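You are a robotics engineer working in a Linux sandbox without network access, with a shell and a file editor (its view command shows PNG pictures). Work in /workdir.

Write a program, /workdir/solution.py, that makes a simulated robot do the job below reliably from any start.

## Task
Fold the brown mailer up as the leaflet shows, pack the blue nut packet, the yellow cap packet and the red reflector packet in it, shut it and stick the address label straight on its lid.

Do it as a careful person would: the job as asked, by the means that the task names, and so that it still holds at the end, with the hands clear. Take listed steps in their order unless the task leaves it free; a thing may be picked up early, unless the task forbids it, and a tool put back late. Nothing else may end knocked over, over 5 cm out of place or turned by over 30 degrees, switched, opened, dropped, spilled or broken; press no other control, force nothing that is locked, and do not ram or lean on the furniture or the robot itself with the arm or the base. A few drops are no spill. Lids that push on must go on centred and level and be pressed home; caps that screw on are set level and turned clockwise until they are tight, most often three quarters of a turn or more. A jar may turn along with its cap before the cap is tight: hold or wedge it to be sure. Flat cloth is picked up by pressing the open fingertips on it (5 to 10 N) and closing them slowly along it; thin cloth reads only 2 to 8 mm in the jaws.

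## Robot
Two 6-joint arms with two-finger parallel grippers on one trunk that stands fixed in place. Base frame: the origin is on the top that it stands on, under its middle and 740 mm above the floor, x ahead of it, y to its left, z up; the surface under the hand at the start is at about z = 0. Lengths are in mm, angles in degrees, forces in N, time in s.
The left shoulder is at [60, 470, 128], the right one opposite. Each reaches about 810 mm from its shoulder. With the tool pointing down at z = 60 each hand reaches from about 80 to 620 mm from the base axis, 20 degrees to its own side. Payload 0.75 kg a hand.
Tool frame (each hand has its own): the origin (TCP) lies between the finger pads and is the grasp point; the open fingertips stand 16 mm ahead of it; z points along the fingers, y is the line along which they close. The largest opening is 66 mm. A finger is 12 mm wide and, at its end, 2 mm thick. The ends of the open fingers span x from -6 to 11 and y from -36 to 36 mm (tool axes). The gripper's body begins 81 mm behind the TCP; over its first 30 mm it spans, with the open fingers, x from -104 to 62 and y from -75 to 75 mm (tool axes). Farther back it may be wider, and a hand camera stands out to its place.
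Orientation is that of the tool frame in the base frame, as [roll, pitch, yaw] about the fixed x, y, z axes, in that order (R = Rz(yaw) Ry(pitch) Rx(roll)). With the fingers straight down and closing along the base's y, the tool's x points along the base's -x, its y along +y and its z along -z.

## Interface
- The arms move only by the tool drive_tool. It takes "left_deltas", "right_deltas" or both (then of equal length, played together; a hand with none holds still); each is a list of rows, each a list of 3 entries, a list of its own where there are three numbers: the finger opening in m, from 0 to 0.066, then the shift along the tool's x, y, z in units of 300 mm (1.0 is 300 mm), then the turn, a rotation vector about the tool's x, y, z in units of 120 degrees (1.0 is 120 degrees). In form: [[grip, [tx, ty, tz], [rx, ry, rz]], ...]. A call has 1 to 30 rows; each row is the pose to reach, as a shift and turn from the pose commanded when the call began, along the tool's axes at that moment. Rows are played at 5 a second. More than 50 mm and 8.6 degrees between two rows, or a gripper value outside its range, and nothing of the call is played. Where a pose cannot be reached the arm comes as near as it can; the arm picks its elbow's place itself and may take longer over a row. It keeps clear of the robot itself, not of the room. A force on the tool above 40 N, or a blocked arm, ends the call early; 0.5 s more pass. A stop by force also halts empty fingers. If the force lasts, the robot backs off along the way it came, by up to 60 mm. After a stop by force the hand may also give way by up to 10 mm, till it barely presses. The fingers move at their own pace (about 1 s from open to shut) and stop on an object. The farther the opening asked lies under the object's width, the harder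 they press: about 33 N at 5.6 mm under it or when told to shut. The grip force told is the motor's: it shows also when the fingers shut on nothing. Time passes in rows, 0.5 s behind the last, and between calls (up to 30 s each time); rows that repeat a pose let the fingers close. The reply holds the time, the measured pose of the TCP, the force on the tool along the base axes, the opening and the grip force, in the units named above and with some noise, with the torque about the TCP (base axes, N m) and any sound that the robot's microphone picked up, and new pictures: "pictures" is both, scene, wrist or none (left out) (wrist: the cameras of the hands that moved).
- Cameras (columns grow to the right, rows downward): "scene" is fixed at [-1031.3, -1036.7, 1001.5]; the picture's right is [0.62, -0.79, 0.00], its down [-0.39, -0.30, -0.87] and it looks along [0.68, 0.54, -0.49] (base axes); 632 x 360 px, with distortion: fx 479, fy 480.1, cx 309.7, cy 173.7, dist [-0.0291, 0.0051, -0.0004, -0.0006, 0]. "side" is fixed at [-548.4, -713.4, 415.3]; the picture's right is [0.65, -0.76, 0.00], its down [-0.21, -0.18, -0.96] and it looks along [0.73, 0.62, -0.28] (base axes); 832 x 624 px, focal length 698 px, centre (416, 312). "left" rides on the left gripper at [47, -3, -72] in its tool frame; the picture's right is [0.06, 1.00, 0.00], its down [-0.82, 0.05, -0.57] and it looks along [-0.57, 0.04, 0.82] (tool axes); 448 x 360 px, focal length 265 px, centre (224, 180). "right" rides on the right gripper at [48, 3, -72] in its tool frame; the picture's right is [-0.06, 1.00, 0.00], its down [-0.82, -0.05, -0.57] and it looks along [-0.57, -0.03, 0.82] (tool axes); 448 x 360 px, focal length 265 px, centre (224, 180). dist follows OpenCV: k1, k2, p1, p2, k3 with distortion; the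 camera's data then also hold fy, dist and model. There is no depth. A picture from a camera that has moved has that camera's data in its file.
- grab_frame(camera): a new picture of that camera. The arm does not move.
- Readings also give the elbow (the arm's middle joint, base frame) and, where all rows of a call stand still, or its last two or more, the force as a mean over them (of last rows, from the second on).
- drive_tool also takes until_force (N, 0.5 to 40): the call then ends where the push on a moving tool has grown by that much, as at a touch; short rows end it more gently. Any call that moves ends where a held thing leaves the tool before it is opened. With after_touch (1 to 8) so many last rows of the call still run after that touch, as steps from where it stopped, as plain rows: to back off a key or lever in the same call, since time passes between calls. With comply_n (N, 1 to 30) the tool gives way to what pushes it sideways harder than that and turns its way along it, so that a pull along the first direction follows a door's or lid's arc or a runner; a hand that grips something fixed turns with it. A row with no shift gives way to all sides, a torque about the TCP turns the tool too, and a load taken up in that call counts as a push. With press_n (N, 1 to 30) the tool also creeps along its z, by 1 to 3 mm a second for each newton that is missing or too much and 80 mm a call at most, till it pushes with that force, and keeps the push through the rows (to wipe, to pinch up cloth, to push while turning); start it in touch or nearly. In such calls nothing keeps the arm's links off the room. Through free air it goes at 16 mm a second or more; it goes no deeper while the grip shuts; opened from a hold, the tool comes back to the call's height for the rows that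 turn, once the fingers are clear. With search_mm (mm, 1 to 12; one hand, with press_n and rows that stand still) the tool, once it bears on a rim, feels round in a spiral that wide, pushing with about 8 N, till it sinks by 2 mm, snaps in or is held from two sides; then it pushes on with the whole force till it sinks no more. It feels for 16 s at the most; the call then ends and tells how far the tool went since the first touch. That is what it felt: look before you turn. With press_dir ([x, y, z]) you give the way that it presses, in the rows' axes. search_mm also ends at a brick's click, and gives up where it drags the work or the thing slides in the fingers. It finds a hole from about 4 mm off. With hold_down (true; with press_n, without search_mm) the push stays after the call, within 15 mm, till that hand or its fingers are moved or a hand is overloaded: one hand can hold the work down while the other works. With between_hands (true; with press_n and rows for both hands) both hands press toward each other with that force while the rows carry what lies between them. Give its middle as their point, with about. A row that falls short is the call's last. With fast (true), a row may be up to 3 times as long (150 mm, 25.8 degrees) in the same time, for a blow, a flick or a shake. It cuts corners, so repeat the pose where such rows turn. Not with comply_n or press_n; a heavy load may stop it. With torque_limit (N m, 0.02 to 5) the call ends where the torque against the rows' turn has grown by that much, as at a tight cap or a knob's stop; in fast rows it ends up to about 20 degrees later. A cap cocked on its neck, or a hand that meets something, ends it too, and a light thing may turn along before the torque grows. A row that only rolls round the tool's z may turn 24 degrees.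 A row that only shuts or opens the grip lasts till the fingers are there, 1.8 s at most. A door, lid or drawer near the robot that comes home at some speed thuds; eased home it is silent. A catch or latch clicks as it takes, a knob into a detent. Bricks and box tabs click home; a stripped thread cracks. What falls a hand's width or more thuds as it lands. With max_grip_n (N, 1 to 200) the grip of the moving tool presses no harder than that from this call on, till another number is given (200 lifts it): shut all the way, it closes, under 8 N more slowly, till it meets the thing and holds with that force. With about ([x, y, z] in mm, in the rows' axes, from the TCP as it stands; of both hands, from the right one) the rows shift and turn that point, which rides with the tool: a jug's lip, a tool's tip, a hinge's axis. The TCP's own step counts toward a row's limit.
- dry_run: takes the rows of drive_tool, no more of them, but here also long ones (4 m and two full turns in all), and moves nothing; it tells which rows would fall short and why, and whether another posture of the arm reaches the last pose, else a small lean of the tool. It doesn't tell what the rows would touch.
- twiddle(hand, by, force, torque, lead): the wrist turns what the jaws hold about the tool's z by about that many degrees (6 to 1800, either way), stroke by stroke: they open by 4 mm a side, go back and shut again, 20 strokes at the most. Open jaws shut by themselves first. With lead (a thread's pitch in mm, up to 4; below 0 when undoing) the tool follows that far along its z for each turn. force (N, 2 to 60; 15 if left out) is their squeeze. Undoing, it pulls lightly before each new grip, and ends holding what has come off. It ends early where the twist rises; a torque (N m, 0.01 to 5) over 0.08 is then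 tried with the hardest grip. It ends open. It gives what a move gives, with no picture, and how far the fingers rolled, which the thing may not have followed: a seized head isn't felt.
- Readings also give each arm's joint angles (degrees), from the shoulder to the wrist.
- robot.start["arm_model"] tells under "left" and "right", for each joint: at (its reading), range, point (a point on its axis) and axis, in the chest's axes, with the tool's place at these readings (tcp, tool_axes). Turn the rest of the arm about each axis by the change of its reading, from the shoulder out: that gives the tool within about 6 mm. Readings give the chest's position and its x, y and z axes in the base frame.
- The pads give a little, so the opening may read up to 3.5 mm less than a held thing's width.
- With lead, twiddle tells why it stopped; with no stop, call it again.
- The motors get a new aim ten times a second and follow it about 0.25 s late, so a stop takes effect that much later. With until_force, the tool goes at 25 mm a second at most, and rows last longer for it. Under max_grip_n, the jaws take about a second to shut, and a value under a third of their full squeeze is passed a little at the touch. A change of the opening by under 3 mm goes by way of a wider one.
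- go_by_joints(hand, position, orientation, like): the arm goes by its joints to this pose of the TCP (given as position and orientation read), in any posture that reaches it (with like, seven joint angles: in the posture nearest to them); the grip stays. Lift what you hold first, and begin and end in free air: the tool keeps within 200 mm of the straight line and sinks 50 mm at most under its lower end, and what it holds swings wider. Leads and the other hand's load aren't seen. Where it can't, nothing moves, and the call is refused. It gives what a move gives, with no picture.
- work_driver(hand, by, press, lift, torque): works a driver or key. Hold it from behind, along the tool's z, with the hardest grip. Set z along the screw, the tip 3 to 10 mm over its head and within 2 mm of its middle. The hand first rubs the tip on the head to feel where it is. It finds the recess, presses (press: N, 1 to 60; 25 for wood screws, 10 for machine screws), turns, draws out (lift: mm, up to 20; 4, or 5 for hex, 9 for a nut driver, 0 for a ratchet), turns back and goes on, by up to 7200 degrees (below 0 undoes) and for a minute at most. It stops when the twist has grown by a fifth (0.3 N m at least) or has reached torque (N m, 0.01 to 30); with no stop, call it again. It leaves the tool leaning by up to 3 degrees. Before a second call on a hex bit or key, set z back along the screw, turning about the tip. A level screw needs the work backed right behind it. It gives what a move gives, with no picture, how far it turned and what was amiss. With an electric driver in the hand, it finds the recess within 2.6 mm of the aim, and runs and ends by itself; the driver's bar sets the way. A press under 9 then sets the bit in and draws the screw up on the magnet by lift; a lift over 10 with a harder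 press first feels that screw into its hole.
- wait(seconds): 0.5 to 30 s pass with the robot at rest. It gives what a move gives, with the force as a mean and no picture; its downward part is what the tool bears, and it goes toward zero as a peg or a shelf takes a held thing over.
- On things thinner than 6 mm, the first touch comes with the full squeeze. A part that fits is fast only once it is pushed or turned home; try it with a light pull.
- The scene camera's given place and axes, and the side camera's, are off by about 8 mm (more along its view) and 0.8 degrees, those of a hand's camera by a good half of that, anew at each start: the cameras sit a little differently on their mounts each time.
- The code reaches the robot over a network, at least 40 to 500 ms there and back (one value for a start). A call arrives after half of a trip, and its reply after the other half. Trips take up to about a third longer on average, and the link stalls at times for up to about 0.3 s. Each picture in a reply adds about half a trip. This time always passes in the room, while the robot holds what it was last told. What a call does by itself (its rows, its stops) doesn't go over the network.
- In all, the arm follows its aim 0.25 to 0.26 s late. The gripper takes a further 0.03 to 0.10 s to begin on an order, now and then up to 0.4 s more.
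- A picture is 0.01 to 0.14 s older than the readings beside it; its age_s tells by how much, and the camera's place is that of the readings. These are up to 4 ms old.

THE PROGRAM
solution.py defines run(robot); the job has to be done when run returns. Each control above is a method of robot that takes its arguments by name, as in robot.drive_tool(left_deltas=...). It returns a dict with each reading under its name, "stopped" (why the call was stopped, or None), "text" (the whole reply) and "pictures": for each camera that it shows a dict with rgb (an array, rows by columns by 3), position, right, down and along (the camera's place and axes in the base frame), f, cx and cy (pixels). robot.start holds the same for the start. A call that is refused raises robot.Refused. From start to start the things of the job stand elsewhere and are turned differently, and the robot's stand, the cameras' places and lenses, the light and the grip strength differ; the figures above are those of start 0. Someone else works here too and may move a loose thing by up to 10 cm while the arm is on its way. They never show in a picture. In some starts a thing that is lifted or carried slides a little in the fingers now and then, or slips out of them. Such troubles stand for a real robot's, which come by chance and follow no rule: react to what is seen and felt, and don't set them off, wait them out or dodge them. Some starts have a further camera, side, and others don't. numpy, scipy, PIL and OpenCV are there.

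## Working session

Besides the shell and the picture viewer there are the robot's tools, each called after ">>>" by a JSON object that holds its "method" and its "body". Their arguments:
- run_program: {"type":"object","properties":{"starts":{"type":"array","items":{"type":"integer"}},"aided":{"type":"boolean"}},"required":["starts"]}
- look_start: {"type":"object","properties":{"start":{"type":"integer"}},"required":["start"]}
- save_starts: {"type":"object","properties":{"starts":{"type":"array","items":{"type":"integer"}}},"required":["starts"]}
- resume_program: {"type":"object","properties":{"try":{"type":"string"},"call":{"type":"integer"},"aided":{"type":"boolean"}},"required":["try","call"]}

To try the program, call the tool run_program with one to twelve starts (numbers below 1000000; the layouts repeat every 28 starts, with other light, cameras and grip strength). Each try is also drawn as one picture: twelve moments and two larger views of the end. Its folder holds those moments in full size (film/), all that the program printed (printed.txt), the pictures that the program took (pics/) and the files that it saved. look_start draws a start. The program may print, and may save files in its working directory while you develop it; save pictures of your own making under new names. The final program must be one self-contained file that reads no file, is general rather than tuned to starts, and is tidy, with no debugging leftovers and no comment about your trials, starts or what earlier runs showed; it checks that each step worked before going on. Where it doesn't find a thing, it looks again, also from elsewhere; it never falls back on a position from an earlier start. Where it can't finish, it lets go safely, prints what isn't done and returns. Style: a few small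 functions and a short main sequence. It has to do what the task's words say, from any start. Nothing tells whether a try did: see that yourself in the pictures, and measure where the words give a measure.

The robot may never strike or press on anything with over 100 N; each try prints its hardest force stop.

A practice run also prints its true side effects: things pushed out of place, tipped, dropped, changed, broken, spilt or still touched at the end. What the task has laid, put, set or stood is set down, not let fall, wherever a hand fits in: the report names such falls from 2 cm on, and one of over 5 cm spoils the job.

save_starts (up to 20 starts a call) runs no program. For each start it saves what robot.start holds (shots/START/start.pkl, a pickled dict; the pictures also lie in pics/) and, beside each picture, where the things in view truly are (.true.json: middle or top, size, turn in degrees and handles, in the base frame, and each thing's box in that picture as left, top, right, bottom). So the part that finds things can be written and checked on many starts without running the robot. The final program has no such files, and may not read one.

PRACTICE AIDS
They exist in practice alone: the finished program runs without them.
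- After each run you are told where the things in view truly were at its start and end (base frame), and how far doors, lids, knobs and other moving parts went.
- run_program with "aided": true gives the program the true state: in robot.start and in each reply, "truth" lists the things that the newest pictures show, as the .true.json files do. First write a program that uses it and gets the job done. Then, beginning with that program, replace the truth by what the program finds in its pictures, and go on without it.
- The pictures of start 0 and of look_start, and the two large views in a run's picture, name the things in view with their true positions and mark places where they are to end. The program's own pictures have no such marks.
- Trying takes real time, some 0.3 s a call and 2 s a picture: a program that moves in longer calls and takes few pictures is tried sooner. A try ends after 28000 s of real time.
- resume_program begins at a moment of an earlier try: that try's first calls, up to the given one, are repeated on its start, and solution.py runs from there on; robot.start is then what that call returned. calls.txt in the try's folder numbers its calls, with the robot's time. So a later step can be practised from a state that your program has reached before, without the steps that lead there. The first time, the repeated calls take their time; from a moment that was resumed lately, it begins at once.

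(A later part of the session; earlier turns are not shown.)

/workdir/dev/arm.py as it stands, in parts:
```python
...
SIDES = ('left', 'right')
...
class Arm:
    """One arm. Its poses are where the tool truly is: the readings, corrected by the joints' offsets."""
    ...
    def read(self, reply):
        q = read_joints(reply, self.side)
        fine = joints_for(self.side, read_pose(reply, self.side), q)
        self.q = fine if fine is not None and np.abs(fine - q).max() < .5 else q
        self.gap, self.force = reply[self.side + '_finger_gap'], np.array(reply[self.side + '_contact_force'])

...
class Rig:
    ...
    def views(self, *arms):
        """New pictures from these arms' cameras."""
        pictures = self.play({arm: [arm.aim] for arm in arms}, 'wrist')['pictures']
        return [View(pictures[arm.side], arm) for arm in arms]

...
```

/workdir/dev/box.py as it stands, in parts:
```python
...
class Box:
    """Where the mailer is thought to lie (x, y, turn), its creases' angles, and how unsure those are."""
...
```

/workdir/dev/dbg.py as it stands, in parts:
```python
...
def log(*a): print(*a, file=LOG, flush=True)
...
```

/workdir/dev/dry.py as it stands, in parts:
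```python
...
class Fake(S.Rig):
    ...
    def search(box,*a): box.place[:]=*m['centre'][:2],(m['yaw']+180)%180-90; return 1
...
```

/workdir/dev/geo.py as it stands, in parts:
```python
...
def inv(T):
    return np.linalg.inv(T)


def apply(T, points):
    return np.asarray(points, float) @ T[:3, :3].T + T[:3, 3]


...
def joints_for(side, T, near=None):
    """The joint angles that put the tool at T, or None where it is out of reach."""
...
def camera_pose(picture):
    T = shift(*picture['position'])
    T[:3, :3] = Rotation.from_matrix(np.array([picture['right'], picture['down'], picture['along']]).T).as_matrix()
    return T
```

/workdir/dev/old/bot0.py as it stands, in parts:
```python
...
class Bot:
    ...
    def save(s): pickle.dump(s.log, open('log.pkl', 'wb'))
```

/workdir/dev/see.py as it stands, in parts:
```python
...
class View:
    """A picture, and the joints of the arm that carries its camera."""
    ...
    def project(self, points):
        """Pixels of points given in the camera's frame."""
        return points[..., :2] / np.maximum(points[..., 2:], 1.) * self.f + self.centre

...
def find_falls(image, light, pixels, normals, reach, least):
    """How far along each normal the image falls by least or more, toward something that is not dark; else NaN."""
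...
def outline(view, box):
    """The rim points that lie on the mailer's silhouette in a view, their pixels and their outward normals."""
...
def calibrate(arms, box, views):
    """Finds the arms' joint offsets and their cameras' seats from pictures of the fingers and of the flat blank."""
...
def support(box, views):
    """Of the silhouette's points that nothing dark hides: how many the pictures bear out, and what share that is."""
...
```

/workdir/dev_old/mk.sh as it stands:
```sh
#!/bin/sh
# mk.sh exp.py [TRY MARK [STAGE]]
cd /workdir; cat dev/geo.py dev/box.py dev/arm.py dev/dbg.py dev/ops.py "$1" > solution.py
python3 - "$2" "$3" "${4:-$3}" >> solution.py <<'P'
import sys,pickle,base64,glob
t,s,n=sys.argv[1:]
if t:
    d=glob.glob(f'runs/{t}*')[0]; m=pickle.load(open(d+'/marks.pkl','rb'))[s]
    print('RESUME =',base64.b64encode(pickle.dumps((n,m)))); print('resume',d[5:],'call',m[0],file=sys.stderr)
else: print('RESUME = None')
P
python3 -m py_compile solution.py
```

```bash
cd /workdir; cat dev/dbg.py dev/dry.py dev/mk.sh; ls runs/047_start5 runs/047_start5/pics; cat runs/047_start5/log.txt | head -80
```

```text
# ======== development overlay
import pickle, base64, inspect as _insp, time as _time
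np.set_printoptions(precision=1, suppress=True, linewidth=170)
LOG = open('log.txt', 'w'); LOOKS = []
def log(*a): print(*a, file=LOG, flush=True)
def arr(v, d=0): return '[' + ' '.join(f'{x:.{d}f}' for x in v).replace('-0 ', '0 ') + ']'
def short(k): return k.replace('left_', 'L').replace('right_', 'R').replace('_', '')
class Dev:
    truth = {}; old = {}; rig = None; box = None
    def __init__(s, robot, n): s.r, s.n, s.start = robot, n, robot.start; s.note(robot.start)
    def note(s, r):
        Dev.now = {t['name'].replace('brown mailer ', '').replace('brown mailer', 'base').replace('wall top', 'top').replace(' wall', '').replace('lid wing', 'wing').replace(' flap', '').replace(' ', '_'): t for t in r.get('truth', [])}
        Dev.truth.update(Dev.now); Dev.reply = r
    def __getattr__(s, k):
        def f(**a):
            s.n += 1; r = getattr(s.r, k)(**a); s.note(r)
            if r.get('heard'): log('SOUND', s.n, r['heard'])
            if r.get('stopped'): log('STOP', s.n, r['stopped'][:130]); print('STOP', s.n, where(), r['stopped'][:110])
            return r
        return f
def where():
    fr = [f.function + ':' + str(f.lineno) for f in _insp.stack(0) if f.function not in ('go', 'move', 'play', 'f', 'where', 'state', '<lambda>', 'grip', '_play', '_look', 'attempt', 'run', '_track') and 'solution' in f.filename]
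    return '<'.join([fr[0]] + [x.split(':')[0] for x in fr[1:3]]) if fr else ''
def true_place():
    m = Dev.truth['base']; return np.array([*m['centre'][:2], (m['yaw'] + 180) % 180 - 90])
def true_angles(): return {k: t['now'] for k, t in Dev.truth.items() if 'now' in t}
def state(arms):
    known = 'base' in Dev.truth
    B = planar(*true_place()) if known else Dev.box.pose
    s = f"{Dev.rig.robot.n} {where()} t={Dev.reply.get('clock', 0):.0f}" + (f" box={arr(true_place())}t{Dev.truth['base']['tilt']}" if known else '')
    for a in arms: s += f" {a.side[0].upper()}{arr(apply(inv(B) @ a.pose, TIP))} e{arr(a.pose[:3, 3] - a.goal[:3, 3])} F{arr(a.force)} g={a.gap}"
    ch = {k: round(v) for k, v in true_angles().items() if abs(v - Dev.old.get(k, 0)) > 1.5}; Dev.old.update(ch)
    log(s, ' '.join(f'{short(k)}={v}' for k, v in sorted(ch.items())))
_play0, _view0, _look0, _track0 = Rig.play, Rig.views, look, track
def _play(s, tracks, pictures='none', **o):
    try: return _play0(s, tracks, pictures, **o)
    finally: pictures == 'none' and state(tracks)
def _view(s, *arms):
    vs = _view0(s, *arms)
    for v in vs:
        p = dict(Dev.reply['pictures'][v.arm.side]); p['rgb'] = cv2.imencode('.png', p['rgb'])[1]; Dev.views.append((p, v.arm.side, v.q, v.gap, s.robot.n))
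    return vs
Dev.views = []
def keep(kind, prior=None):
    LOOKS.append(dict(kind=kind, where=where(), n=Dev.rig.robot.n, views=Dev.views, prior=prior, cal={a.side: (a.offsets.copy(), a.seat.copy(), a.mount) for a in Dev.rig.arms}, truth=pickle.loads(pickle.dumps(Dev.truth)), fresh=list(Dev.now)))
    Dev.views = []
    with open('looks.pkl', 'ab') as f: pickle.dump(LOOKS.pop(), f)
def _track(box, views):
    ok = _track0(box, views); Dev.sup.append('%d/%.2f' % support(box, views)); return ok
def _look(rig, box, *arms):
    if Dev.views: keep('other')
    prior = pickle.loads(pickle.dumps(box.__dict__)); Dev.sup = []; t = _time.process_time()
    ok = _look0(rig, box, *arms); keep('look', prior)
    s = f"{rig.robot.n} LOOK {where()} {''.join(a.side[0] for a in arms or rig.arms)} {'ok' if ok else 'BAD'} {' '.join(Dev.sup)} {_time.process_time() - t:.1f}s"
    if 'base' in Dev.truth:
        tr = true_angles(); s += f" err={arr(box.place - true_place(), 1)} " + ' '.join(f'{short(k)}={v:.0f}({tr[k]:.0f})' for k, v in box.angles.items() if k in tr and abs(v - tr[k]) > 3)
    else: s += f" {arr(box.place, 1)} " + ' '.join(f'{short(k)}={v:.0f}' for k, v in box.angles.items() if k in box.unsure and abs(v - Dev.old.get(k, 0)) > 2); Dev.old.update(box.angles)
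    log(s)
    if not ok: print(s)
    return ok
Rig.play, Rig.views, look, track = _play, _view, _look, _track
def run(robot):
    marks, first = {}, None
    start = robot.start
    if RESUME:
        first, (n, arms, boxd, clicks) = pickle.loads(base64.b64decode(RESUME))
        start['pictures'] = {a['side']: dict(position=(0, 0, 0), right=(1, 0, 0), down=(0, 1, 0), along=(0, 0, 1)) for a in arms}
    Dev.rig = rig = Rig(Dev(robot, n if RESUME else 0)); Dev.box = box = Box()
    if RESUME:
        box.__dict__.update(boxd); rig.clicks = clicks
        for a, d in zip(rig.arms, arms): a.__dict__.update(d); a.aim = Aim(*d['aim'])
    else:
        survey(rig, box); keep('survey'); log('cal', *[arr(v, 2) for a in rig.arms for v in (a.offsets, a.seat)], arr(box.place - true_place(), 1) if 'base' in Dev.truth else '')
    done = []
    try:
        for name, do, ok in plan(rig, box):
            if first and name != first: continue
            first = None
            marks[name] = pickle.loads(pickle.dumps((rig.robot.n, [{**a.__dict__, 'aim': tuple(a.aim)} for a in rig.arms], box.__dict__, rig.clicks)))
            pickle.dump(marks, open('marks.pkl', 'wb')); log('==', name, rig.robot.n)
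            if name == UNTIL: break
            if not attempt(rig, box, name, do, ok): print('FAILED', name); break
            done.append(name)
    except Trouble as t: print('GAVE UP', name, t)
    if Dev.views: keep('other')
    print('done', len(done), done[-1:], 'cpu', round(_time.process_time()))
"""dry.py LAYOUTS [function filters]: runs the steps without physics; reports reach and collisions per call."""
import sys,pickle,inspect,json,glob,os
sys.path.insert(0,'/workdir/dev'); os.makedirs('/tmp/dry',exist_ok=True); os.chdir('/tmp/dry')
import numpy as np, chk, types
S=types.ModuleType('S'); src=open('/workdir/solution.py').read(); src=src[:src.index('# ======== dev')]; exec(compile(src,'solution.py','exec'),S.__dict__)
FILT=[a for a in sys.argv[2:]]; seen={}
class Fake(S.Rig):
    def play(s,tracks,**o):
        s.capped=o.get('max_grip_n',8 if s.capped else 200)<100
        fr=[f for f in inspect.stack(0) if f.filename=='solution.py' and f.function not in('go','move','run','grip','<lambda>')]
        on=not FILT or any(f.function in FILT for f in fr)
        worst={}; qs={a.side:[] for a in tracks}
        for i in range(max(map(len,tracks.values()))):
            for a,t in tracks.items():
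                aim=t[min(i,len(t)-1)]; q=S.joints_for(a.side,aim.pose,a.q)
                if q is None: worst[a.side+' UNREACH']=0
                else:
                    if np.abs(q-a.q).max()>25: worst[a.side+' JUMP']=-int(np.abs(q-a.q).max())
                    a.q=q; qs[a.side].append(q)
                a.aim=aim; a.gap=max(aim.grip,3)+(17 if s.capped and aim.grip<60 else 0); a.force=-aim.push
            if on and (i%2==0 or i==len(t)-1):
                out,_=chk.check({a.side:(a.goal,a.gap) for a in s.arms},near={a.side:a.q for a in s.arms},lim=8)
                if s.panels:
                    bp=chk.box_parts(s.box.pose,s.box.angles)
                    for a in tracks: out.update(chk.near_pairs(chk.hand_parts(a.goal,a.gap)[0],bp,5,a.side[0].upper()+':'))
                if fr[0].function=='front_wall' and 'mm' not in o and s.carry is not None and s.left.gap<5:
                    Bx=s.left.goal@S.inv(s.carry); Bx=S.planar(Bx[0,3],Bx[1,3],np.degrees(np.arctan2(Bx[1,0],Bx[0,0]))) if Bx[2,2]>.9999 else S.shift(900,900,0); out.update({k:v for k,v in chk.near_pairs(chk.box_parts(Bx,{'front':40}),{k:v for k,v in chk.WORLD.items() if k!='lbase2'},8,'box:').items()})
                for k,v in out.items(): worst[k]=min(v,worst.get(k,99))
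        s.rows+=i+3.5; s.calls+=1
        if any(f.function=='seat' for f in fr): s.clicks+=1
        for side,q in qs.items():
            if q:
                q=np.array(q)
                for k,v in (('q5lo',np.abs(q[:,4]).min()-18),('q46',165-np.abs(q[:,[3,5]]).max()),('q5hi',120-q[:,4].max()),('q3lo',q[:,2].min()-34),('q3hi',170-q[:,2].max())):
                    if v<0: worst[side[0]+k]=int(v)
        if on:
            key='<'.join(f'{f.function}:{f.lineno}' for f in fr[:3])
            for k,v in worst.items():
                d=seen.setdefault(key,{}); d[k]=min(d.get(k,(99,)),(v,s.n))
    carry=None; capped=False; panels=False; rows=0; calls=0
    def move(s,paths,grip=None,push=None,mm=30,degrees=6,free=False,**o):
        s.carry=S.inv(s.lastpose)@paths[s.left][0] if mm==8 and degrees==2 else None; s.lastpose=s.box.pose
        s.panels=free and any(f.function=='travel' for f in inspect.stack(0)[:4]); return super().move(paths,grip,push,mm,degrees,False,**o)
    def views(s,*a): s.pics+=len(a); return []
    def scene(s): pass
    pics=0
def look(rig,box,*a): rig.pics+=len(a or rig.arms); return True
S.look=look; S.calibrate=lambda *a:0; S.support=lambda *a:(99,1)
for n in (range(28) if sys.argv[1]=='all' else map(int,sys.argv[1].split(','))):
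    class Rb: start=pickle.load(open(f'/workdir/shots/{n}/start.pkl','rb'))
    T={t['name']:t for f in glob.glob(f'/workdir/shots/{n}/pics/*.true.json') for t in json.load(open(f))['things']}; m=T['brown mailer']
    chk.place_world(T)
    def search(box,*a): box.place[:]=*m['centre'][:2],(m['yaw']+180)%180-90; return 1
    S.search=search; S.TRUTH=T
    if os.path.exists('/workdir/dev/dryx.py'): exec(open('/workdir/dev/dryx.py').read())
    rig=Fake(Rb); rig.n=n; rig.box=box=S.Box()
    try:
        S.survey(rig,box)
        for name,do,done in S.plan(rig,box):
            if name==os.environ.get('UNTIL'): break
            do(); S.inspect(rig,box)
    except S.Trouble as t: print(n,'TROUBLE',t,[f'{f.function}:{f.lineno}' for f in inspect.trace(0)][-4:])
for k,d in seen.items(): print(k,' '.join(f'{a}={v}'+(f'@{n}' if sys.argv[1]!='0' else '') for a,(v,n) in d.items()))
print('calls',rig.calls,'sim s',round(rig.rows*.2),'pics',rig.pics)
#!/bin/sh
# [UNTIL=step] mk.sh [TRY MARK [STEP]]
cd /workdir; cat dev/geo.py dev/box.py dev/see.py dev/arm.py dev/hands.py dev/fold.py $(ls dev/goods.py 2>/dev/null) dev/main.py dev/dbg.py > solution.py
python3 - "$1" "$2" "${3:-$2}" "$UNTIL" >> solution.py <<'P'
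import sys,pickle,base64,glob
t,s,n,u=sys.argv[1:]
print('UNTIL =',repr(u))
if t:
    d=glob.glob(f'runs/{t}*')[0]; m=pickle.load(open(d+'/marks.pkl','rb'))[s]
    print('RESUME =',base64.b64encode(pickle.dumps((n,m)))); print('resume',d[5:],'call',m[0],file=sys.stderr)
else: print('RESUME = None')
P
python3 -m py_compile solution.py
runs/047_start5:
calls.txt
film
film.png
log.txt
pics
printed.txt
solution.py

runs/047_start5/pics:
000_left.json
000_left.png
000_right.json
000_right.png
000_scene.json
000_scene.png
000_side.json
000_side.png
001_scene.json
001_scene.png
012_left.json
012_left.png
015_left.json
015_left.png
018_left.json
018_left.png
022_left.json
022_left.png
025_left.json
025_left.png
030_left.json
030_left.png
034_right.json
034_right.png
037_right.json
037_right.png
040_right.json
040_right.png
044_right.json
044_right.png
051_right.json
051_right.png
3 travel:662<watch<survey t=10 box=[56 177 -7]t0 L[108 183 271] e[-1 2 1] F[2 0 0] g=65.9 
4 watch:716<survey t=11 box=[56 177 -7]t0 L[108 183 271] e[-1 2 1] F[1 0 1] g=65.9 
5 travel:662<watch<survey t=17 box=[56 177 -7]t0 R[125 -171 270] e[-1 0 1] F[-1 -4 -2] g=65.9 
6 watch:716<survey t=18 box=[56 177 -7]t0 R[124 -169 269] e[-2 2 1] F[-2 -5 -2] g=65.9 
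8 travel:662<survey t=27 box=[56 177 -7]t0 L[162 -34 178] e[1 -1 4] F[-3 2 -1] g=65.9 
10 travel:662<survey t=32 box=[56 177 -7]t0 L[75 132 244] e[2 0 0] F[2 0 1] g=65.9 
12 travel:662<survey t=38 box=[56 177 -7]t0 L[137 166 173] e[0 1 -1] F[-3 0 -0] g=65.9 
15 travel:662<survey t=50 box=[56 177 -7]t0 L[63 137 256] e[-1 0 1] F[0 0 2] g=65.9 
17 travel:662<survey t=55 box=[56 177 -7]t0 L[81 -6 162] e[0 -2 2] F[0 3 -2] g=65.9 
19 travel:662<watch<survey t=59 box=[56 177 -7]t0 L[108 181 269] e[-1 -1 -1] F[2 -1 2] g=65.9 
20 watch:716<survey t=60 box=[56 177 -7]t0 L[108 183 269] e[-1 1 -1] F[1 -2 1] g=65.9 
21 survey:786 t=63 box=[56 177 -7]t0 L[108 183 269] e[-1 1 -1] F[1 -1 2] g=11.8 
23 survey:788 t=67 box=[56 177 -7]t0 L[108 182 269] e[-2 1 -1] F[1 -1 1] g=65.9 
24 travel:662<survey t=70 box=[56 177 -7]t0 R[234 -214 188] e[2 -2 -0] F[-2 0 0] g=65.9 
26 travel:662<survey t=77 box=[56 177 -7]t0 R[121 -193 255] e[-1 2 -1] F[0 3 0] g=65.9 
28 travel:662<survey t=84 box=[56 177 -7]t0 R[174 -126 203] e[2 -1 2] F[-3 -6 -2] g=65.9 
31 travel:662<survey t=94 box=[56 177 -7]t0 R[134 -80 229] e[0 0 -4] F[3 5 1] g=65.9 
34 travel:662<watch<survey t=108 box=[56 177 -7]t0 R[124 -171 270] e[-1 0 2] F[2 5 2] g=65.9 
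35 watch:716<survey t=109 box=[56 177 -7]t0 R[124 -171 270] e[-1 0 2] F[3 4 2] g=65.9 
36 survey:786 t=111 box=[56 177 -7]t0 R[125 -172 270] e[-1 -1 2] F[1 3 1] g=12.8 
38 survey:788 t=115 box=[56 177 -7]t0 R[124 -172 271] e[-1 -1 3] F[0 1 -1] g=65.9 
```

```bash
cd /workdir; cat dev/mont.py; cat runs/047_start5/pics/012_left.json; echo; head -20 runs/047_start5/calls.txt; python3 dev/mont.py 4 0.9 n runs/047_start5/pics/0[1-5]*_{left,right}.png runs/047_start5/pics/001_scene.png; cat dev/t.py
```

```text
import sys,glob
from PIL import Image, ImageDraw
def mont(files,out,cols=3,scale=1.0,rot=False):
    ims=[Image.open(f).convert('RGB') for f in files]
    if rot: ims=[m.rotate(180) for m in ims]
    w=int(max(m.width for m in ims)*scale);h=int(max(m.height for m in ims)*scale)
    W=Image.new('RGB',(w*cols,h*((len(ims)+cols-1)//cols)))
    for i,(m,f) in enumerate(zip(ims,files)):
        m=m.resize((int(m.width*scale),int(m.height*scale)),Image.LANCZOS)
        ImageDraw.Draw(m).text((3,3),f.split('/')[-1][:-4],fill=(255,255,0))
        W.paste(m,((i%cols)*w,(i//cols)*h))
    W.save(out)
if __name__=='__main__':
    a=sys.argv[1:]
    mont(a[3:],'/workdir/pics/m.png',int(a[0]),float(a[1]),a[2]=='r')
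{"position": [269.8, 99.3, 254.8], "right": [-0.6784, 0.3945, 0.6199], "down": [0.5329, 0.8449, 0.0455], "along": [-0.5058, 0.3611, -0.7834], "f": 264.7, "cx": 224.0, "cy": 180.0, "age_s": 0.042}
1 0.2 s grab_frame
2 8.9 s drive_tool
3 9.9 s drive_tool
4 11.0 s drive_tool
5 16.7 s drive_tool
6 17.7 s drive_tool
7 24.6 s drive_tool
8 27.3 s drive_tool
9 28.3 s drive_tool
10 32.0 s drive_tool
11 33.0 s drive_tool
12 38.1 s drive_tool
13 39.1 s drive_tool
14 46.3 s drive_tool
15 50.4 s drive_tool
16 51.4 s drive_tool
17 54.9 s drive_tool
18 55.9 s drive_tool
19 59.3 s drive_tool
20 60.4 s drive_tool
import pickle,json,time,sys
sys.path.insert(0,'dev'); import chk
for f in('geo','box','arm','see'): exec(open(f'dev/{f}.py').read())
np.set_printoptions(precision=2,suppress=True,linewidth=150)
S=pickle.load(open('shots/0/start.pkl','rb'))
def looking(arm, eye, target, heading):
    z = unit(np.subtract(target, eye))
    x = unit(np.cross(turn('z', heading)[:3, 0], z))
    T = shift(*eye); T[:3, :3] = np.c_[x, np.cross(z, x), z]
    return T @ turn('x', -10) @ inv(arm.camera)
places=[(120,162,18),(44,206,12),(60,219,-30),(108,187,-37),(65,182,26),(115,213,8)]
tg=[apply(planar(*p),(60,0,0)) for p in places]
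rng=np.random.default_rng(0)
for h in SIDES:
    arm=Arm(h,S); box=Box(); box.place[:]=85,190,-8; C=[]
    while len(C)<150:
        eye=np.round([rng.uniform(160,320),rng.uniform(60,400) if h=='left' else rng.uniform(-160,80),rng.uniform(230,340)],-1); hd=round(rng.uniform(-180,180)/15)*15
        ok=True
        for t in tg:
            T=looking(arm,eye,t,hd); q=joints_for(h,T)
            if q is None or q[4]<45 or q[4]>112 or abs(q[3])>55 or abs(q[5])>140 or not 48<q[2]<150 or q[1]<-70 or T[2,3]<150: ok=False;break
            if chk.check({h:(T,66)},lim=35)[0]: ok=False;break
        if not ok: continue
        arm.q=joints_for(h,looking(arm,eye,apply(box.pose,(60,0,0)),hd)); v=View(S['pictures'][h],arm)
        i,px,n=outline(v,box); free=(px[:,1]<125)|(np.abs(px[:,0]-224)<90+(px[:,1]-130)*.3); i,n=i[free],n[free]
        K=knobs_of(arm.seat,(4,4,4,.5,.5,.5))+knobs_of(arm.offsets,(.6,.6,.6,2,2,2))+knobs_of(box.place,(3,3,1))
        f=lambda:(v.pixels(folded(box)[i])*n).sum(1); r=f(); J=[]
        for a,k,_ in K: a[k]+=.01; J.append((f()-r)/.01); a[k]-=.01
        J=np.array(J).T; P=apply(inv(v.pose),folded(box)[i]); r=(v.project(P)*n).sum(1)
        N=np.array([((v.project(apply(twist(e*.01),P))*n).sum(1)-r)/.01 for e in np.eye(6)]).T*(.5,.5,.5,.1,.1,.1)
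        C.append((eye,hd,arm.q,len(i),J.T@np.linalg.solve(np.eye(len(i))*1.+N@N.T,J)))
    H=np.diag(np.array([k[2] for k in K])**-2.)
    pts,w=finger_rim(66); u=v.project(apply(inv(arm.camera),pts)); n=across(v.project(apply(inv(arm.camera),pts+w*.01))-u); f=lambda:(v.project(apply(inv(arm.camera),pts))*n).sum(1); r=f(); J=[]
    for a,k,_ in K: a[k]+=.01; J.append((f()-r)/.01); a[k]-=.01
    H+=np.array(J)@np.array(J).T
    W=np.r_[np.zeros(6),10,20,20,10,10,5,0,0,0]
    cost=lambda sel:(np.diag(np.linalg.inv(H+sum(C[j][4] for j in sel)))*W).sum()
    sel=list(range(5))
    for it in range(3):
        for k in range(5): sel[k]=min(range(len(C)),key=lambda j:cost(sel[:k]+[j]+sel[k+1:])+(1e3 if j in sel[:k]+sel[k+1:] else 0))
    sel.sort(key=lambda j:C[j][2][5])
    for j in sel: print(h,C[j][0],C[j][1],C[j][2].round(),C[j][3])
    print(np.sqrt(np.diag(np.linalg.inv(H+sum(C[j][4] for j in sel)))))
```

View /workdir/pics/m.png

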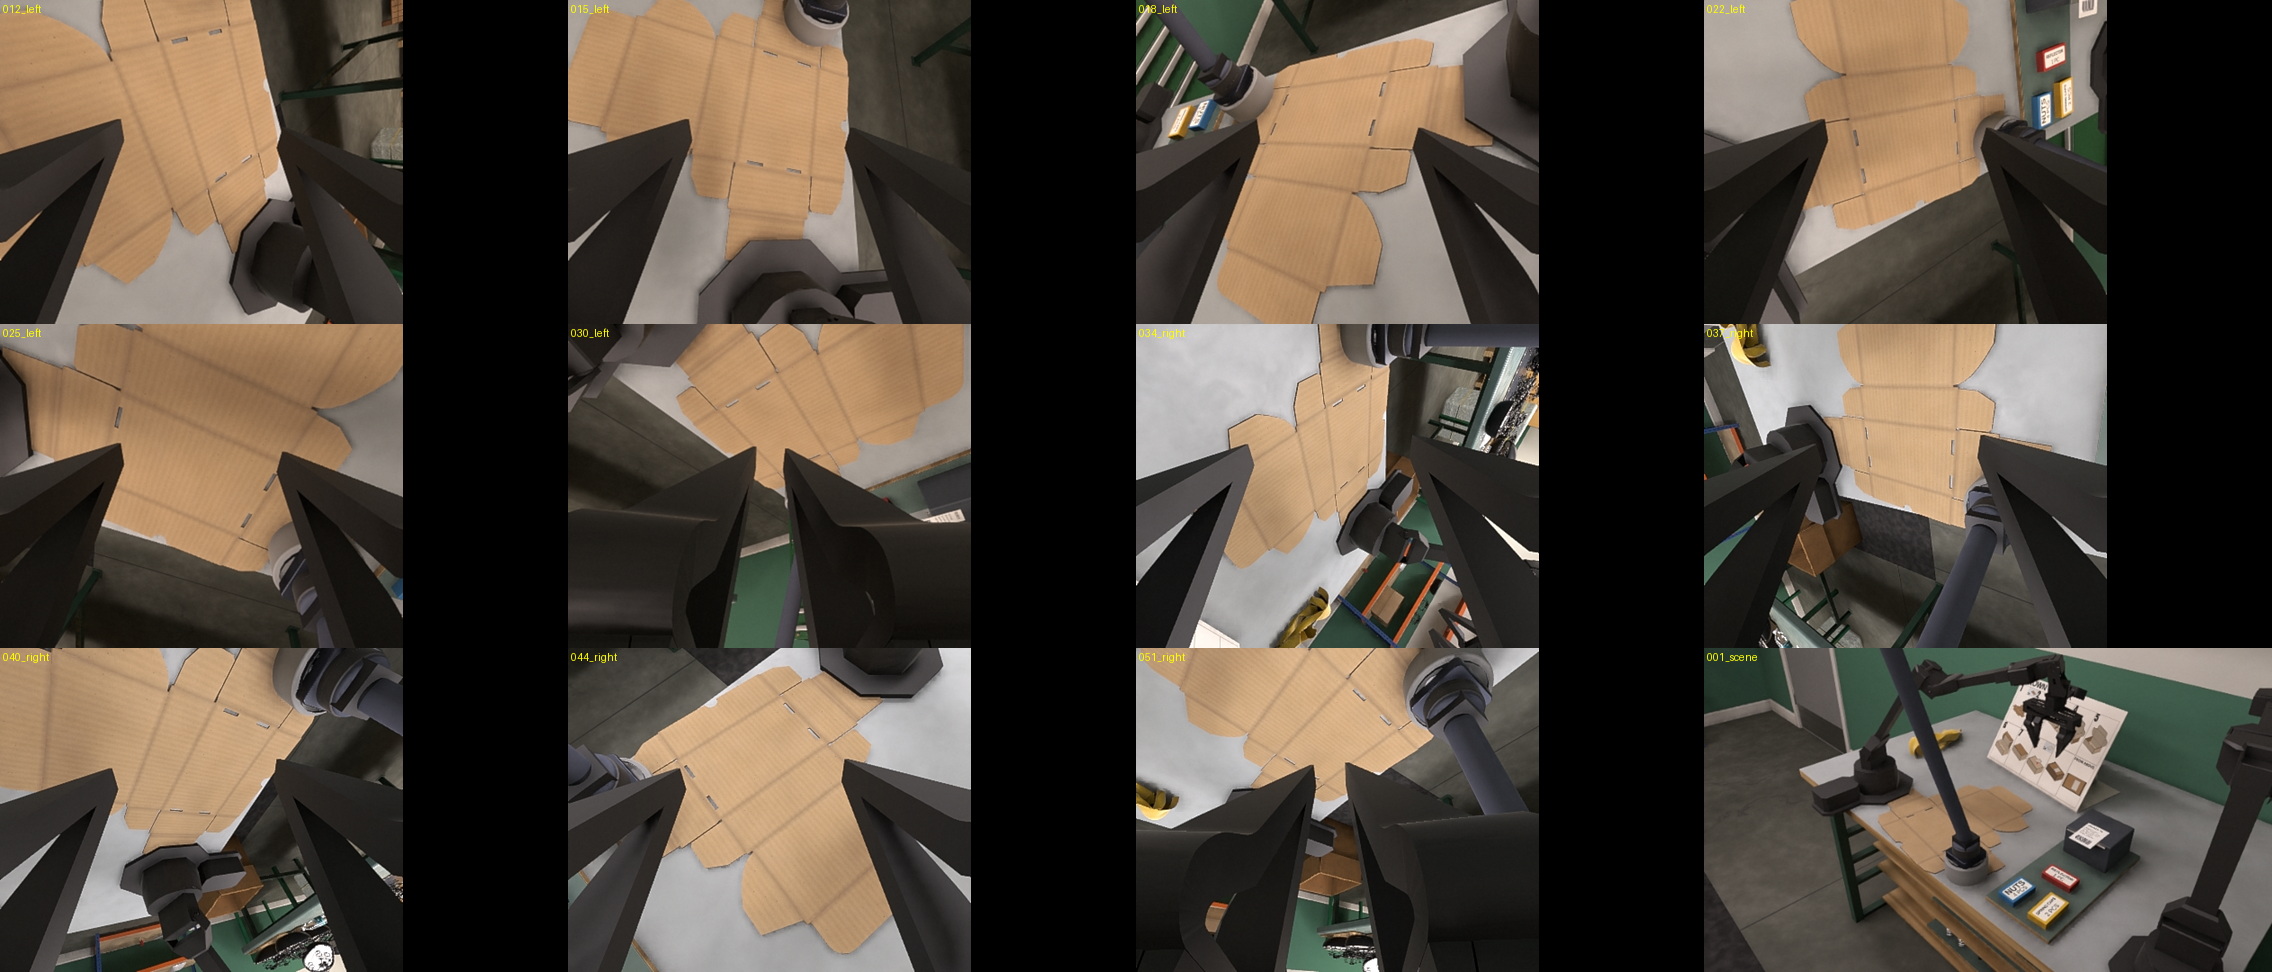

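```bash
cd /workdir; cat > dev/off.py <<'E'
"""offline helpers"""
import pickle,json,time,sys,glob,os
from PIL import Image
for f in('geo','box','see','arm','hands'): exec(open(f'/workdir/dev/{f}.py').read())
np.set_printoptions(precision=2,suppress=True,linewidth=170)
def pic(f):
    p=json.load(open(f[:-4]+'.json')); p['rgb']=np.array(Image.open(f).convert('RGB')); return p
def draw(views,box,out='/workdir/pics/m.png',cols=4,scale=1.,reach=2):
    ims=[]
    for v in views:
        im=cv2.resize(np.clip(v.colour-4,0,255).astype(np.uint8),None,fx=scale,fy=scale,interpolation=cv2.INTER_CUBIC)
        _,px,n=outline(v,box); hit=~np.isnan(find_falls(v.warm,v.light,px,n,reach,.22))
        for p,h in zip(px,hit): cv2.circle(im,tuple(np.round((p+.5)*scale-.5).astype(int)),1,(0,255,0) if h else (255,0,0),-1)
        ims.append(im)
    h,w=max(i.shape[0] for i in ims),max(i.shape[1] for i in ims); cols=min(cols,len(ims))
    W=np.zeros((h*((len(ims)+cols-1)//cols),w*cols,3),np.uint8)
    for k,i in enumerate(ims): W[k//cols*h:k//cols*h+i.shape[0],k%cols*w:k%cols*w+i.shape[1]]=i
    Image.fromarray(W).save(out)
E
cat > dev/t.py <<'E'
exec(open('/workdir/dev/off.py').read())
S=pickle.load(open('shots/5/start.pkl','rb'))
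arms={h:Arm(h,S) for h in SIDES}; views=[]
for f in sorted(glob.glob('runs/047_start5/pics/0[1-5]*.png')):
    h=f.split('_')[-1][:-4]; p=pic(f); a=arms[h]
    a.q=joints_for(h,camera_pose(p)@inv(a.mount)); a.gap={'030':11.8,'051':12.8}.get(f.split('/')[-1][:3],65.9); views.append(View(p,a))
box=Box(); box.place[:]=150,100,0; print(search(box,[View(pic('runs/047_start5/pics/001_scene.png'))],250,180),box.place)
t=time.time(); calibrate(list(arms.values()),box,views); print(time.time()-t,box.place,support(box,views))
for a in arms.values(): print(a.offsets,a.seat)
print([ '%d/%.2f'%support(box,[v]) for v in views]); draw(views,box)
E
python3 dev/t.py
```

```text
0.8235294117647058 [ 15.25 178.55  -6.28]
1.6210541725158691 [ 60.72 177.67  -6.21] (np.int64(2395), np.float64(0.8244406196213425))
[ 0.05 -0.12  0.36  2.98 -0.27 -0.54] [-1.08 -2.53 -1.95 -0.2   0.57  0.29]
[ 0.83  0.69 -0.17 -1.72 -2.04 -2.83] [ 3.88 -0.03  0.04  0.16 -0.32 -0.11]
['159/0.80', '282/0.85', '208/0.54', '272/0.83', '124/0.70', '212/0.88', '269/0.88', '243/0.98', '155/0.91', '312/0.90', '159/0.91']
```

View /workdir/pics/m.png

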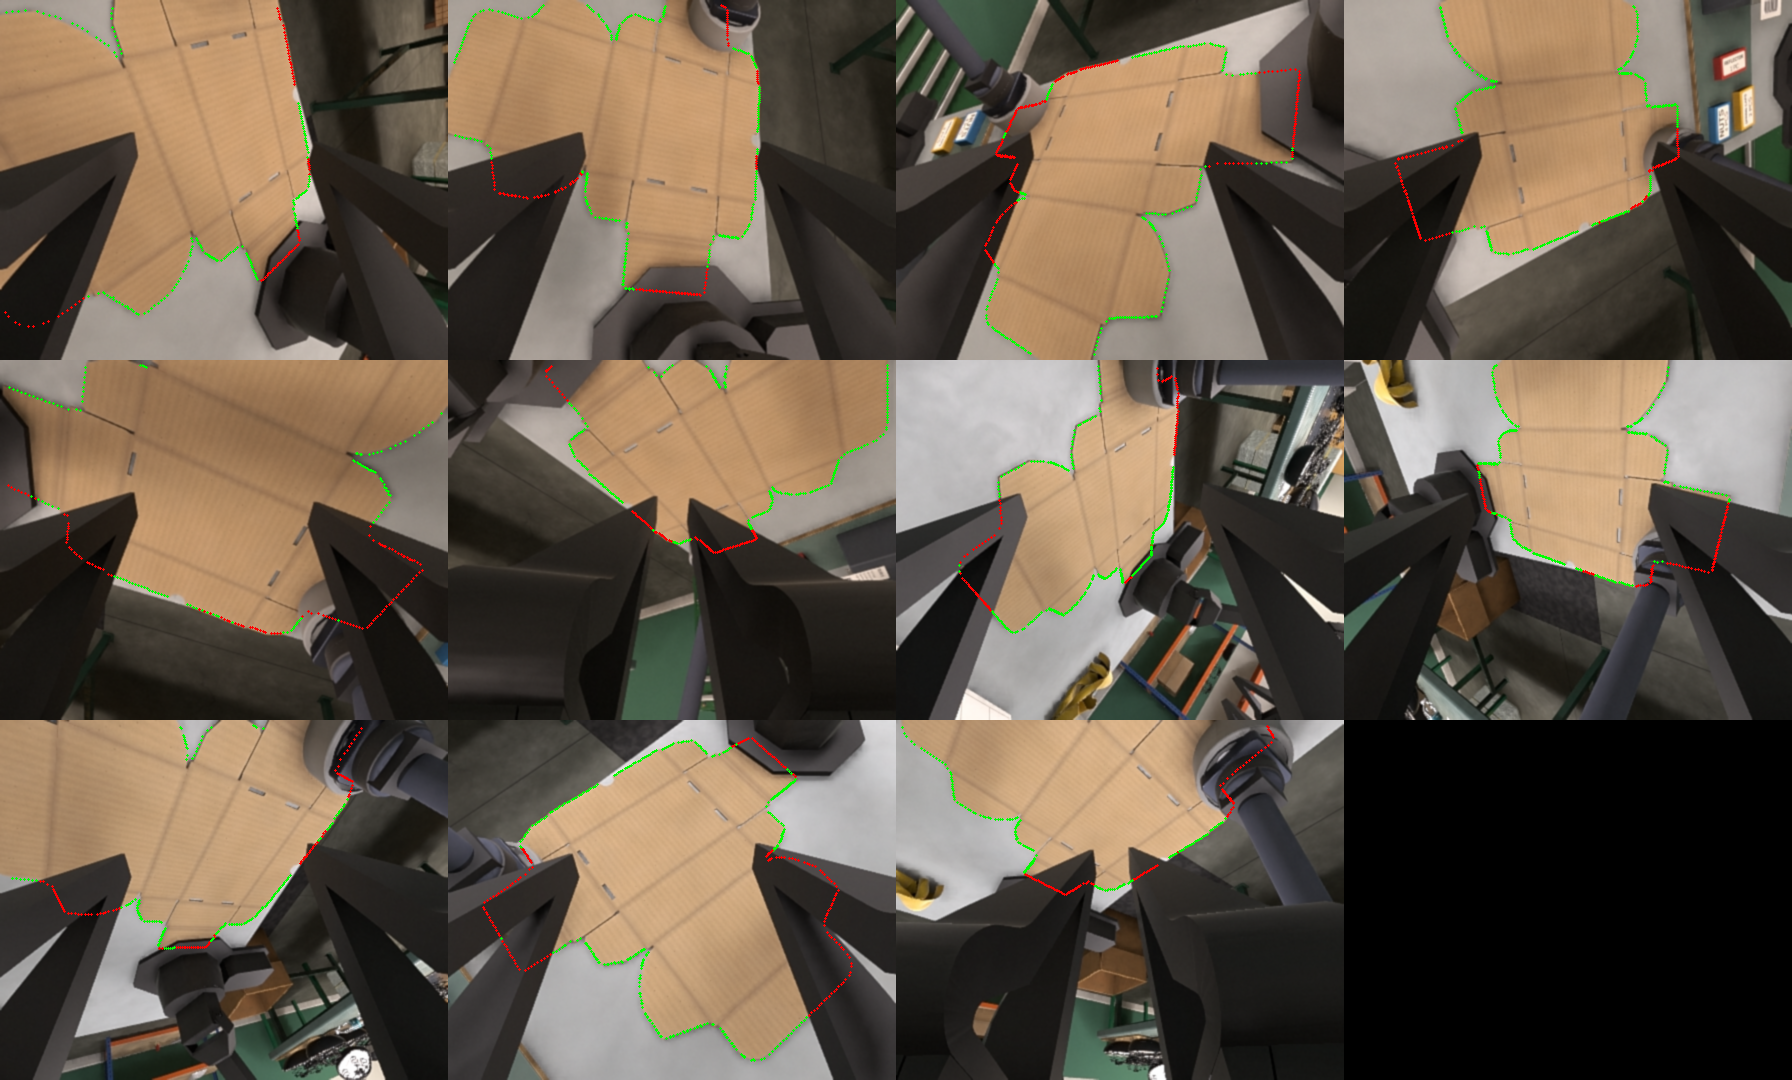

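```bash
cd /workdir; cat > dev/t.py <<'E'
exec(open('/workdir/dev/off.py').read())
for n in range(28):
    S=pickle.load(open(f'shots/{n}/start.pkl','rb')); s=f'{n:2d}'
    for h in SIDES:
        a=Arm(h,S); v=View(S['pictures'][h],a)
        fing=np.zeros(v.warm.shape,np.uint8)
        for sg in (1,-1):
            P=np.array([(9,35,10),(18,38,-19),(10,40,-30),(-10,37,-20),(-1,34,10)])*(1,sg,1)
            cv2.fillConvexPoly(fing,cv2.convexHull(v.project(apply(inv(a.camera),P)).astype(np.int32)),1)
        m=fing>0; bright=(v.light>.5)&(v.warm<.26)
        g=np.log(v.colour[...,1]/v.colour[...,2])
        s+=f' | {h[0]} fing w{np.median(v.warm[m]):.2f} l{np.percentile(v.light[m],90):.2f} tab w{np.median(v.warm[bright]):.2f} p95 {np.percentile(v.colour.mean(2),95):.0f}'
        c=(v.warm>.3)&(v.light>.5)
        if c.sum()>3000: s+=f' card {np.median(v.warm[c]):.2f}'
    print(s)
for f in sorted(glob.glob('runs/047_start5/pics/0[1-5]*.png')):
    v=View(pic(f)); print(f[-14:],[ (round(float(v.warm[y,x]),2),round(float(v.light[y,x]),2)) for x,y in((60,200),(30,340),(390,200),(420,340))])
E
python3 dev/t.py
```

```text
 0 | l fing w0.14 l0.28 tab w0.05 p95 233 card 0.52 | r fing w-0.05 l0.34 tab w-0.08 p95 150
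 1 | l fing w0.10 l0.56 tab w0.08 p95 199 card 0.47 | r fing w-0.02 l0.29 tab w-0.08 p95 149
 2 | l fing w0.08 l0.24 tab w0.06 p95 231 card 0.44 | r fing w0.09 l0.29 tab w0.03 p95 201
 3 | l fing w0.05 l0.23 tab w-0.02 p95 200 card 0.45 | r fing w0.04 l0.46 tab w-0.01 p95 156
 4 | l fing w-0.02 l0.95 tab w-0.08 p95 183 card 1.03 | r fing w-0.15 l0.37 tab w-0.16 p95 170
 5 | l fing w0.23 l0.23 tab w0.12 p95 199 card 0.58 | r fing w0.04 l0.33 tab w0.00 p95 183
 6 | l fing w-0.03 l0.57 tab w-0.07 p95 201 card 0.40 | r fing w0.01 l0.33 tab w-0.04 p95 162
 7 | l fing w0.23 l0.36 tab w0.12 p95 255 card 0.58 | r fing w0.10 l0.36 tab w0.04 p95 155
 8 | l fing w0.02 l0.24 tab w-0.05 p95 179 card 1.11 | r fing w0.02 l0.52 tab w-0.03 p95 196
 9 | l fing w0.09 l0.26 tab w0.01 p95 202 card 0.48 | r fing w0.09 l0.38 tab w0.03 p95 161
10 | l fing w0.13 l0.25 tab w0.04 p95 200 card 0.50 | r fing w0.14 l0.26 tab w0.07 p95 214 card 0.54
11 | l fing w-0.01 l0.63 tab w-0.09 p95 167 card 1.06 | r fing w-0.03 l0.30 tab w-0.08 p95 150 card 0.39
12 | l fing w0.21 l0.25 tab w0.14 p95 218 card 0.39 | r fing w0.12 l0.47 tab w0.06 p95 145
13 | l fing w0.01 l0.23 tab w-0.04 p95 236 card 0.41 | r fing w0.06 l0.34 tab w0.01 p95 160
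14 | l fing w0.10 l0.45 tab w0.07 p95 228 card 0.46 | r fing w0.03 l0.32 tab w-0.03 p95 167
15 | l fing w0.14 l0.22 tab w0.05 p95 222 card 0.37 | r fing w0.03 l0.84 tab w-0.03 p95 156
16 | l fing w0.06 l0.24 tab w-0.01 p95 244 card 0.45 | r fing w0.23 l0.30 tab w0.16 p95 189
17 | l fing w-0.02 l0.22 tab w-0.09 p95 204 card 0.39 | r fing w0.01 l0.29 tab w-0.03 p95 161
18 | l fing w0.17 l0.56 tab w0.13 p95 222 card 0.41 | r fing w0.12 l0.35 tab w0.07 p95 160
19 | l fing w0.16 l0.25 tab w0.09 p95 204 card 0.55 | r fing w0.17 l0.33 tab w0.11 p95 162 card 0.58
20 | l fing w0.21 l0.23 tab w0.09 p95 233 card 0.35 | r fing w0.14 l0.56 tab w0.06 p95 161
21 | l fing w0.09 l0.22 tab w0.09 p95 198 card 0.48 | r fing w-0.09 l0.32 tab w-0.12 p95 130
22 | l fing w0.11 l0.24 tab w0.04 p95 214 card 0.49 | r fing w0.04 l0.33 tab w-0.02 p95 175
23 | l fing w0.08 l0.22 tab w-0.00 p95 208 card 0.47 | r fing w-0.00 l1.01 tab w-0.04 p95 124
24 | l fing w0.23 l0.25 tab w0.13 p95 186 card 0.40 | r fing w0.15 l0.86 tab w0.09 p95 143
25 | l fing w0.12 l0.98 tab w0.10 p95 209 card 0.50 | r fing w0.15 l0.34 tab w0.08 p95 136
26 | l fing w0.17 l0.50 tab w0.08 p95 214 card 0.52 | r fing w0.16 l0.34 tab w0.09 p95 172
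27 | l fing w0.06 l0.34 tab w-0.00 p95 186 card 1.12 | r fing w-0.00 l0.32 tab w-0.04 p95 200
s/012_left.png [(0.2, 0.31), (0.19, 0.14), (0.38, 0.18), (0.14, 0.37)]
s/015_left.png [(0.22, 0.27), (0.22, 0.19), (0.21, 0.2), (0.16, 0.32)]
s/018_left.png [(0.25, 0.2), (0.15, 0.29), (0.24, 0.2), (0.2, 0.2)]
s/022_left.png [(0.29, 0.16), (0.26, 0.13), (0.31, 0.15), (0.31, 0.11)]
s/025_left.png [(0.44, 0.18), (0.21, 0.17), (0.25, 0.24), (0.23, 0.14)]
s/030_left.png [(0.36, 0.22), (0.2, 0.14), (0.04, 0.48), (0.33, 0.11)]
/034_right.png [(0.05, 0.42), (0.05, 0.11), (0.13, 0.2), (0.07, 0.18)]
/037_right.png [(0.11, 0.15), (0.15, 0.12), (0.07, 0.26), (0.1, 0.11)]
/040_right.png [(0.09, 0.29), (0.11, 0.18), (0.14, 0.21), (0.08, 0.11)]
/044_right.png [(0.17, 0.24), (0.04, 0.32), (0.14, 0.21), (0.06, 0.2)]
/051_right.png [(0.11, 0.29), (0.14, 0.13), (0.08, 0.21), (0.07, 0.12)]
```

```bash
cd /workdir; for d in runs/004_start* runs/046* runs/047*; do echo $d; ls -l --time-style=full-iso $d | awk '{print $7,$9}' | cut -c1-8,19- | tr '\n' ' '; echo; ls -l --time-style=full-iso $d/pics | awk '{print $7}' | cut -c1-8 | sed -n '2p;20p;$p' | tr '\n' ' '; echo; done; cat dev/chk.py | head -50
```

```text
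runs/004_start0
  00:00:00 calls.txt 09:41:17 film 00:00:00 film.png 09:41:02 log.pkl 09:40:49 pics 09:38:59 printed.txt 09:35:38 solution.py 
00:00:00 00:00:00 00:00:00 
runs/004_start1
  00:00:00 calls.txt 09:41:18 film 00:00:00 film.png 09:41:04 log.pkl 09:40:57 pics 09:38:59 printed.txt 09:35:37 solution.py 
00:00:00 00:00:00 00:00:00 
runs/004_start2
  00:00:00 calls.txt 09:40:36 film 00:00:00 film.png 09:40:21 log.pkl 09:40:14 pics 09:38:38 printed.txt 09:35:38 solution.py 
00:00:00 00:00:00 00:00:00 
runs/046_start11
  00:00:00 calls.txt 17:46:11 film 00:00:00 film.png 17:45:58 log.txt 17:46:00 pics 17:46:00 printed.txt 17:45:56 solution.py 
00:00:00 00:00:00 
runs/046_start5
  00:00:00 calls.txt 17:46:12 film 00:00:00 film.png 17:45:58 log.txt 17:46:00 pics 17:46:00 printed.txt 17:45:56 solution.py 
00:00:00 00:00:00 
runs/047_start5
  00:00:00 calls.txt 17:50:59 film 00:00:00 film.png 17:50:43 log.txt 17:50:39 pics 17:50:45 printed.txt 17:47:06 solution.py 
00:00:00 00:00:00 00:00:00 
import numpy as np, cv2
from scipy.spatial import ConvexHull
from itertools import product
for f in ('geo','box','see','arm'): exec(open(f'/workdir/dev/{f}.py').read())
class Hull:
    def __init__(s, pts):
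        pts=np.array(pts,float); h=ConvexHull(pts); s.v=pts[h.vertices]; s.eq=np.unique(h.equations.round(4),axis=0)
        s.faces=[]
        P=[]
        for e in s.eq:
            f=s.v[np.abs(s.v@e[:3]+e[3])<.1]
            if len(f)<3: continue
            c=f.mean(0); a=unit(f[0]-c); b=np.cross(e[:3],a); f=f[np.argsort(np.arctan2((f-c)@b,(f-c)@a))]; s.faces.append(f)
            for p,q in zip(f,np.roll(f,1,0)):
                P+=list(np.linspace(p,q,int(np.linalg.norm(p-q)/5)+2))
        s.p=np.unique(np.round(P,1),axis=0); s.c=s.v.mean(0); s.r=np.linalg.norm(s.v-s.c,axis=1).max()
def cube(x,y,z): return Hull(list(product(x,y,z)))
def cyl(r,z0,z1): return Hull([(r*np.cos(a),r*np.sin(a),z) for a in np.arange(12)*np.pi/6 for z in (z0,z1)])
FING=Hull([(x,y,16.3) for x in(-1.5,8.3) for y in(0,2)]+[(x,y,-39) for x in(-23,30) for y in(4.3,30)]+[(x,y,-81) for x in(-23,30) for y in(7,26)])
HANDP={'rail':cube((-30,30),(-73,73),(-100,-81)),'motor':cube((-28,28),(-38,38),(-215,-100)),'bracket':cube((-108,-28),(-25,25),(-133,-90)),'cam':cube((38,62),(-24,24),(-95,-65))}
FORE=cyl(27,0,300); UPPER=cyl(32,0,306)
WORLD={'foot':(cyl(50,0,45),shift(-10,0,0)),'block':(cyl(38,45,115),shift(-10,0,0)),'bar':(cyl(22,0,500),shift(-10,0,110)@turn('y',-17.5)),
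 'lbase':(cyl(75,0,165),shift(60,470,0)),'lbase2':(cube((-150,160),(-95,95),(6,14)),shift(60,470,0)),'lbox':(cube((-200,-70),(-55,55),(6,65)),shift(60,470,0)),'rbase':(cyl(75,0,165),shift(60,-470,0)),
 'leaflet':(Hull([(x,y,z) for y in(-100,400) for x,z in((400,0),(593,265),(593,0))]),np.eye(4)),
 'board':(cube((-40,360),(-320,-73),(0,12)),np.eye(4)),'feeder':(cube((185,345),(-300,-105),(0,87)),np.eye(4))}
PH={n:Hull([(x,y,z) for x,y in p[3] for z in(0,3)]) for n,p in PANELS.items()}
def hand_parts(T,g,side=None,near=None):
    d={k:(h,T) for k,h in HANDP.items()}
    d['f+']=(FING,T@shift(0,g/2,0)); d['f-']=(FING,T@np.diag([1,-1,1,1.])@shift(0,g/2,0))
    q=joints_for(side,T,near) if side else None
    if q is not None:
        F=links(side,q); d['fore']=(FORE,F[3]); d['upper']=(UPPER,F[1]@turn('y',11.2))
    return d,q
def box_parts(B,ang): return {n:(PH[n],B@F) for n,F in panel_frames(ang).items()}
def dist(a,b):
    (h,T),(k,U)=a,b
    d=np.linalg.norm(apply(T,h.c)-apply(U,k.c))-h.r-k.r
    if d>40: return d
    M=inv(U)@T
    return min((apply(M,h.p)@k.eq[:,:3].T+k.eq[:,3]).max(1).min(),(apply(inv(M),k.p)@h.eq[:,:3].T+h.eq[:,3]).max(1).min())
def near_pairs(A,Bp,lim,tag=''):
    return {f'{tag}{a}/{b}':round(d) for a in A for b in Bp if (d:=dist(A[a],Bp[b]))<lim}
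def check(hands,B=None,ang={},lim=12,fl=3,near={}):
    """hands: {side:(T,gap)}"""
    out={}; P={}; Q={}
    for s,(T,g) in hands.items():
        P[s],Q[s]=hand_parts(T,g,s,near.get(s)); t=s[0].upper()+':'
        if Q[s] is None: out[t+'UNREACH']=0
        out.update(near_pairs({k:v for k,v in P[s].items() if k!='upper'},WORLD,lim+2,t))
        for k,(h,U) in P[s].items():
```

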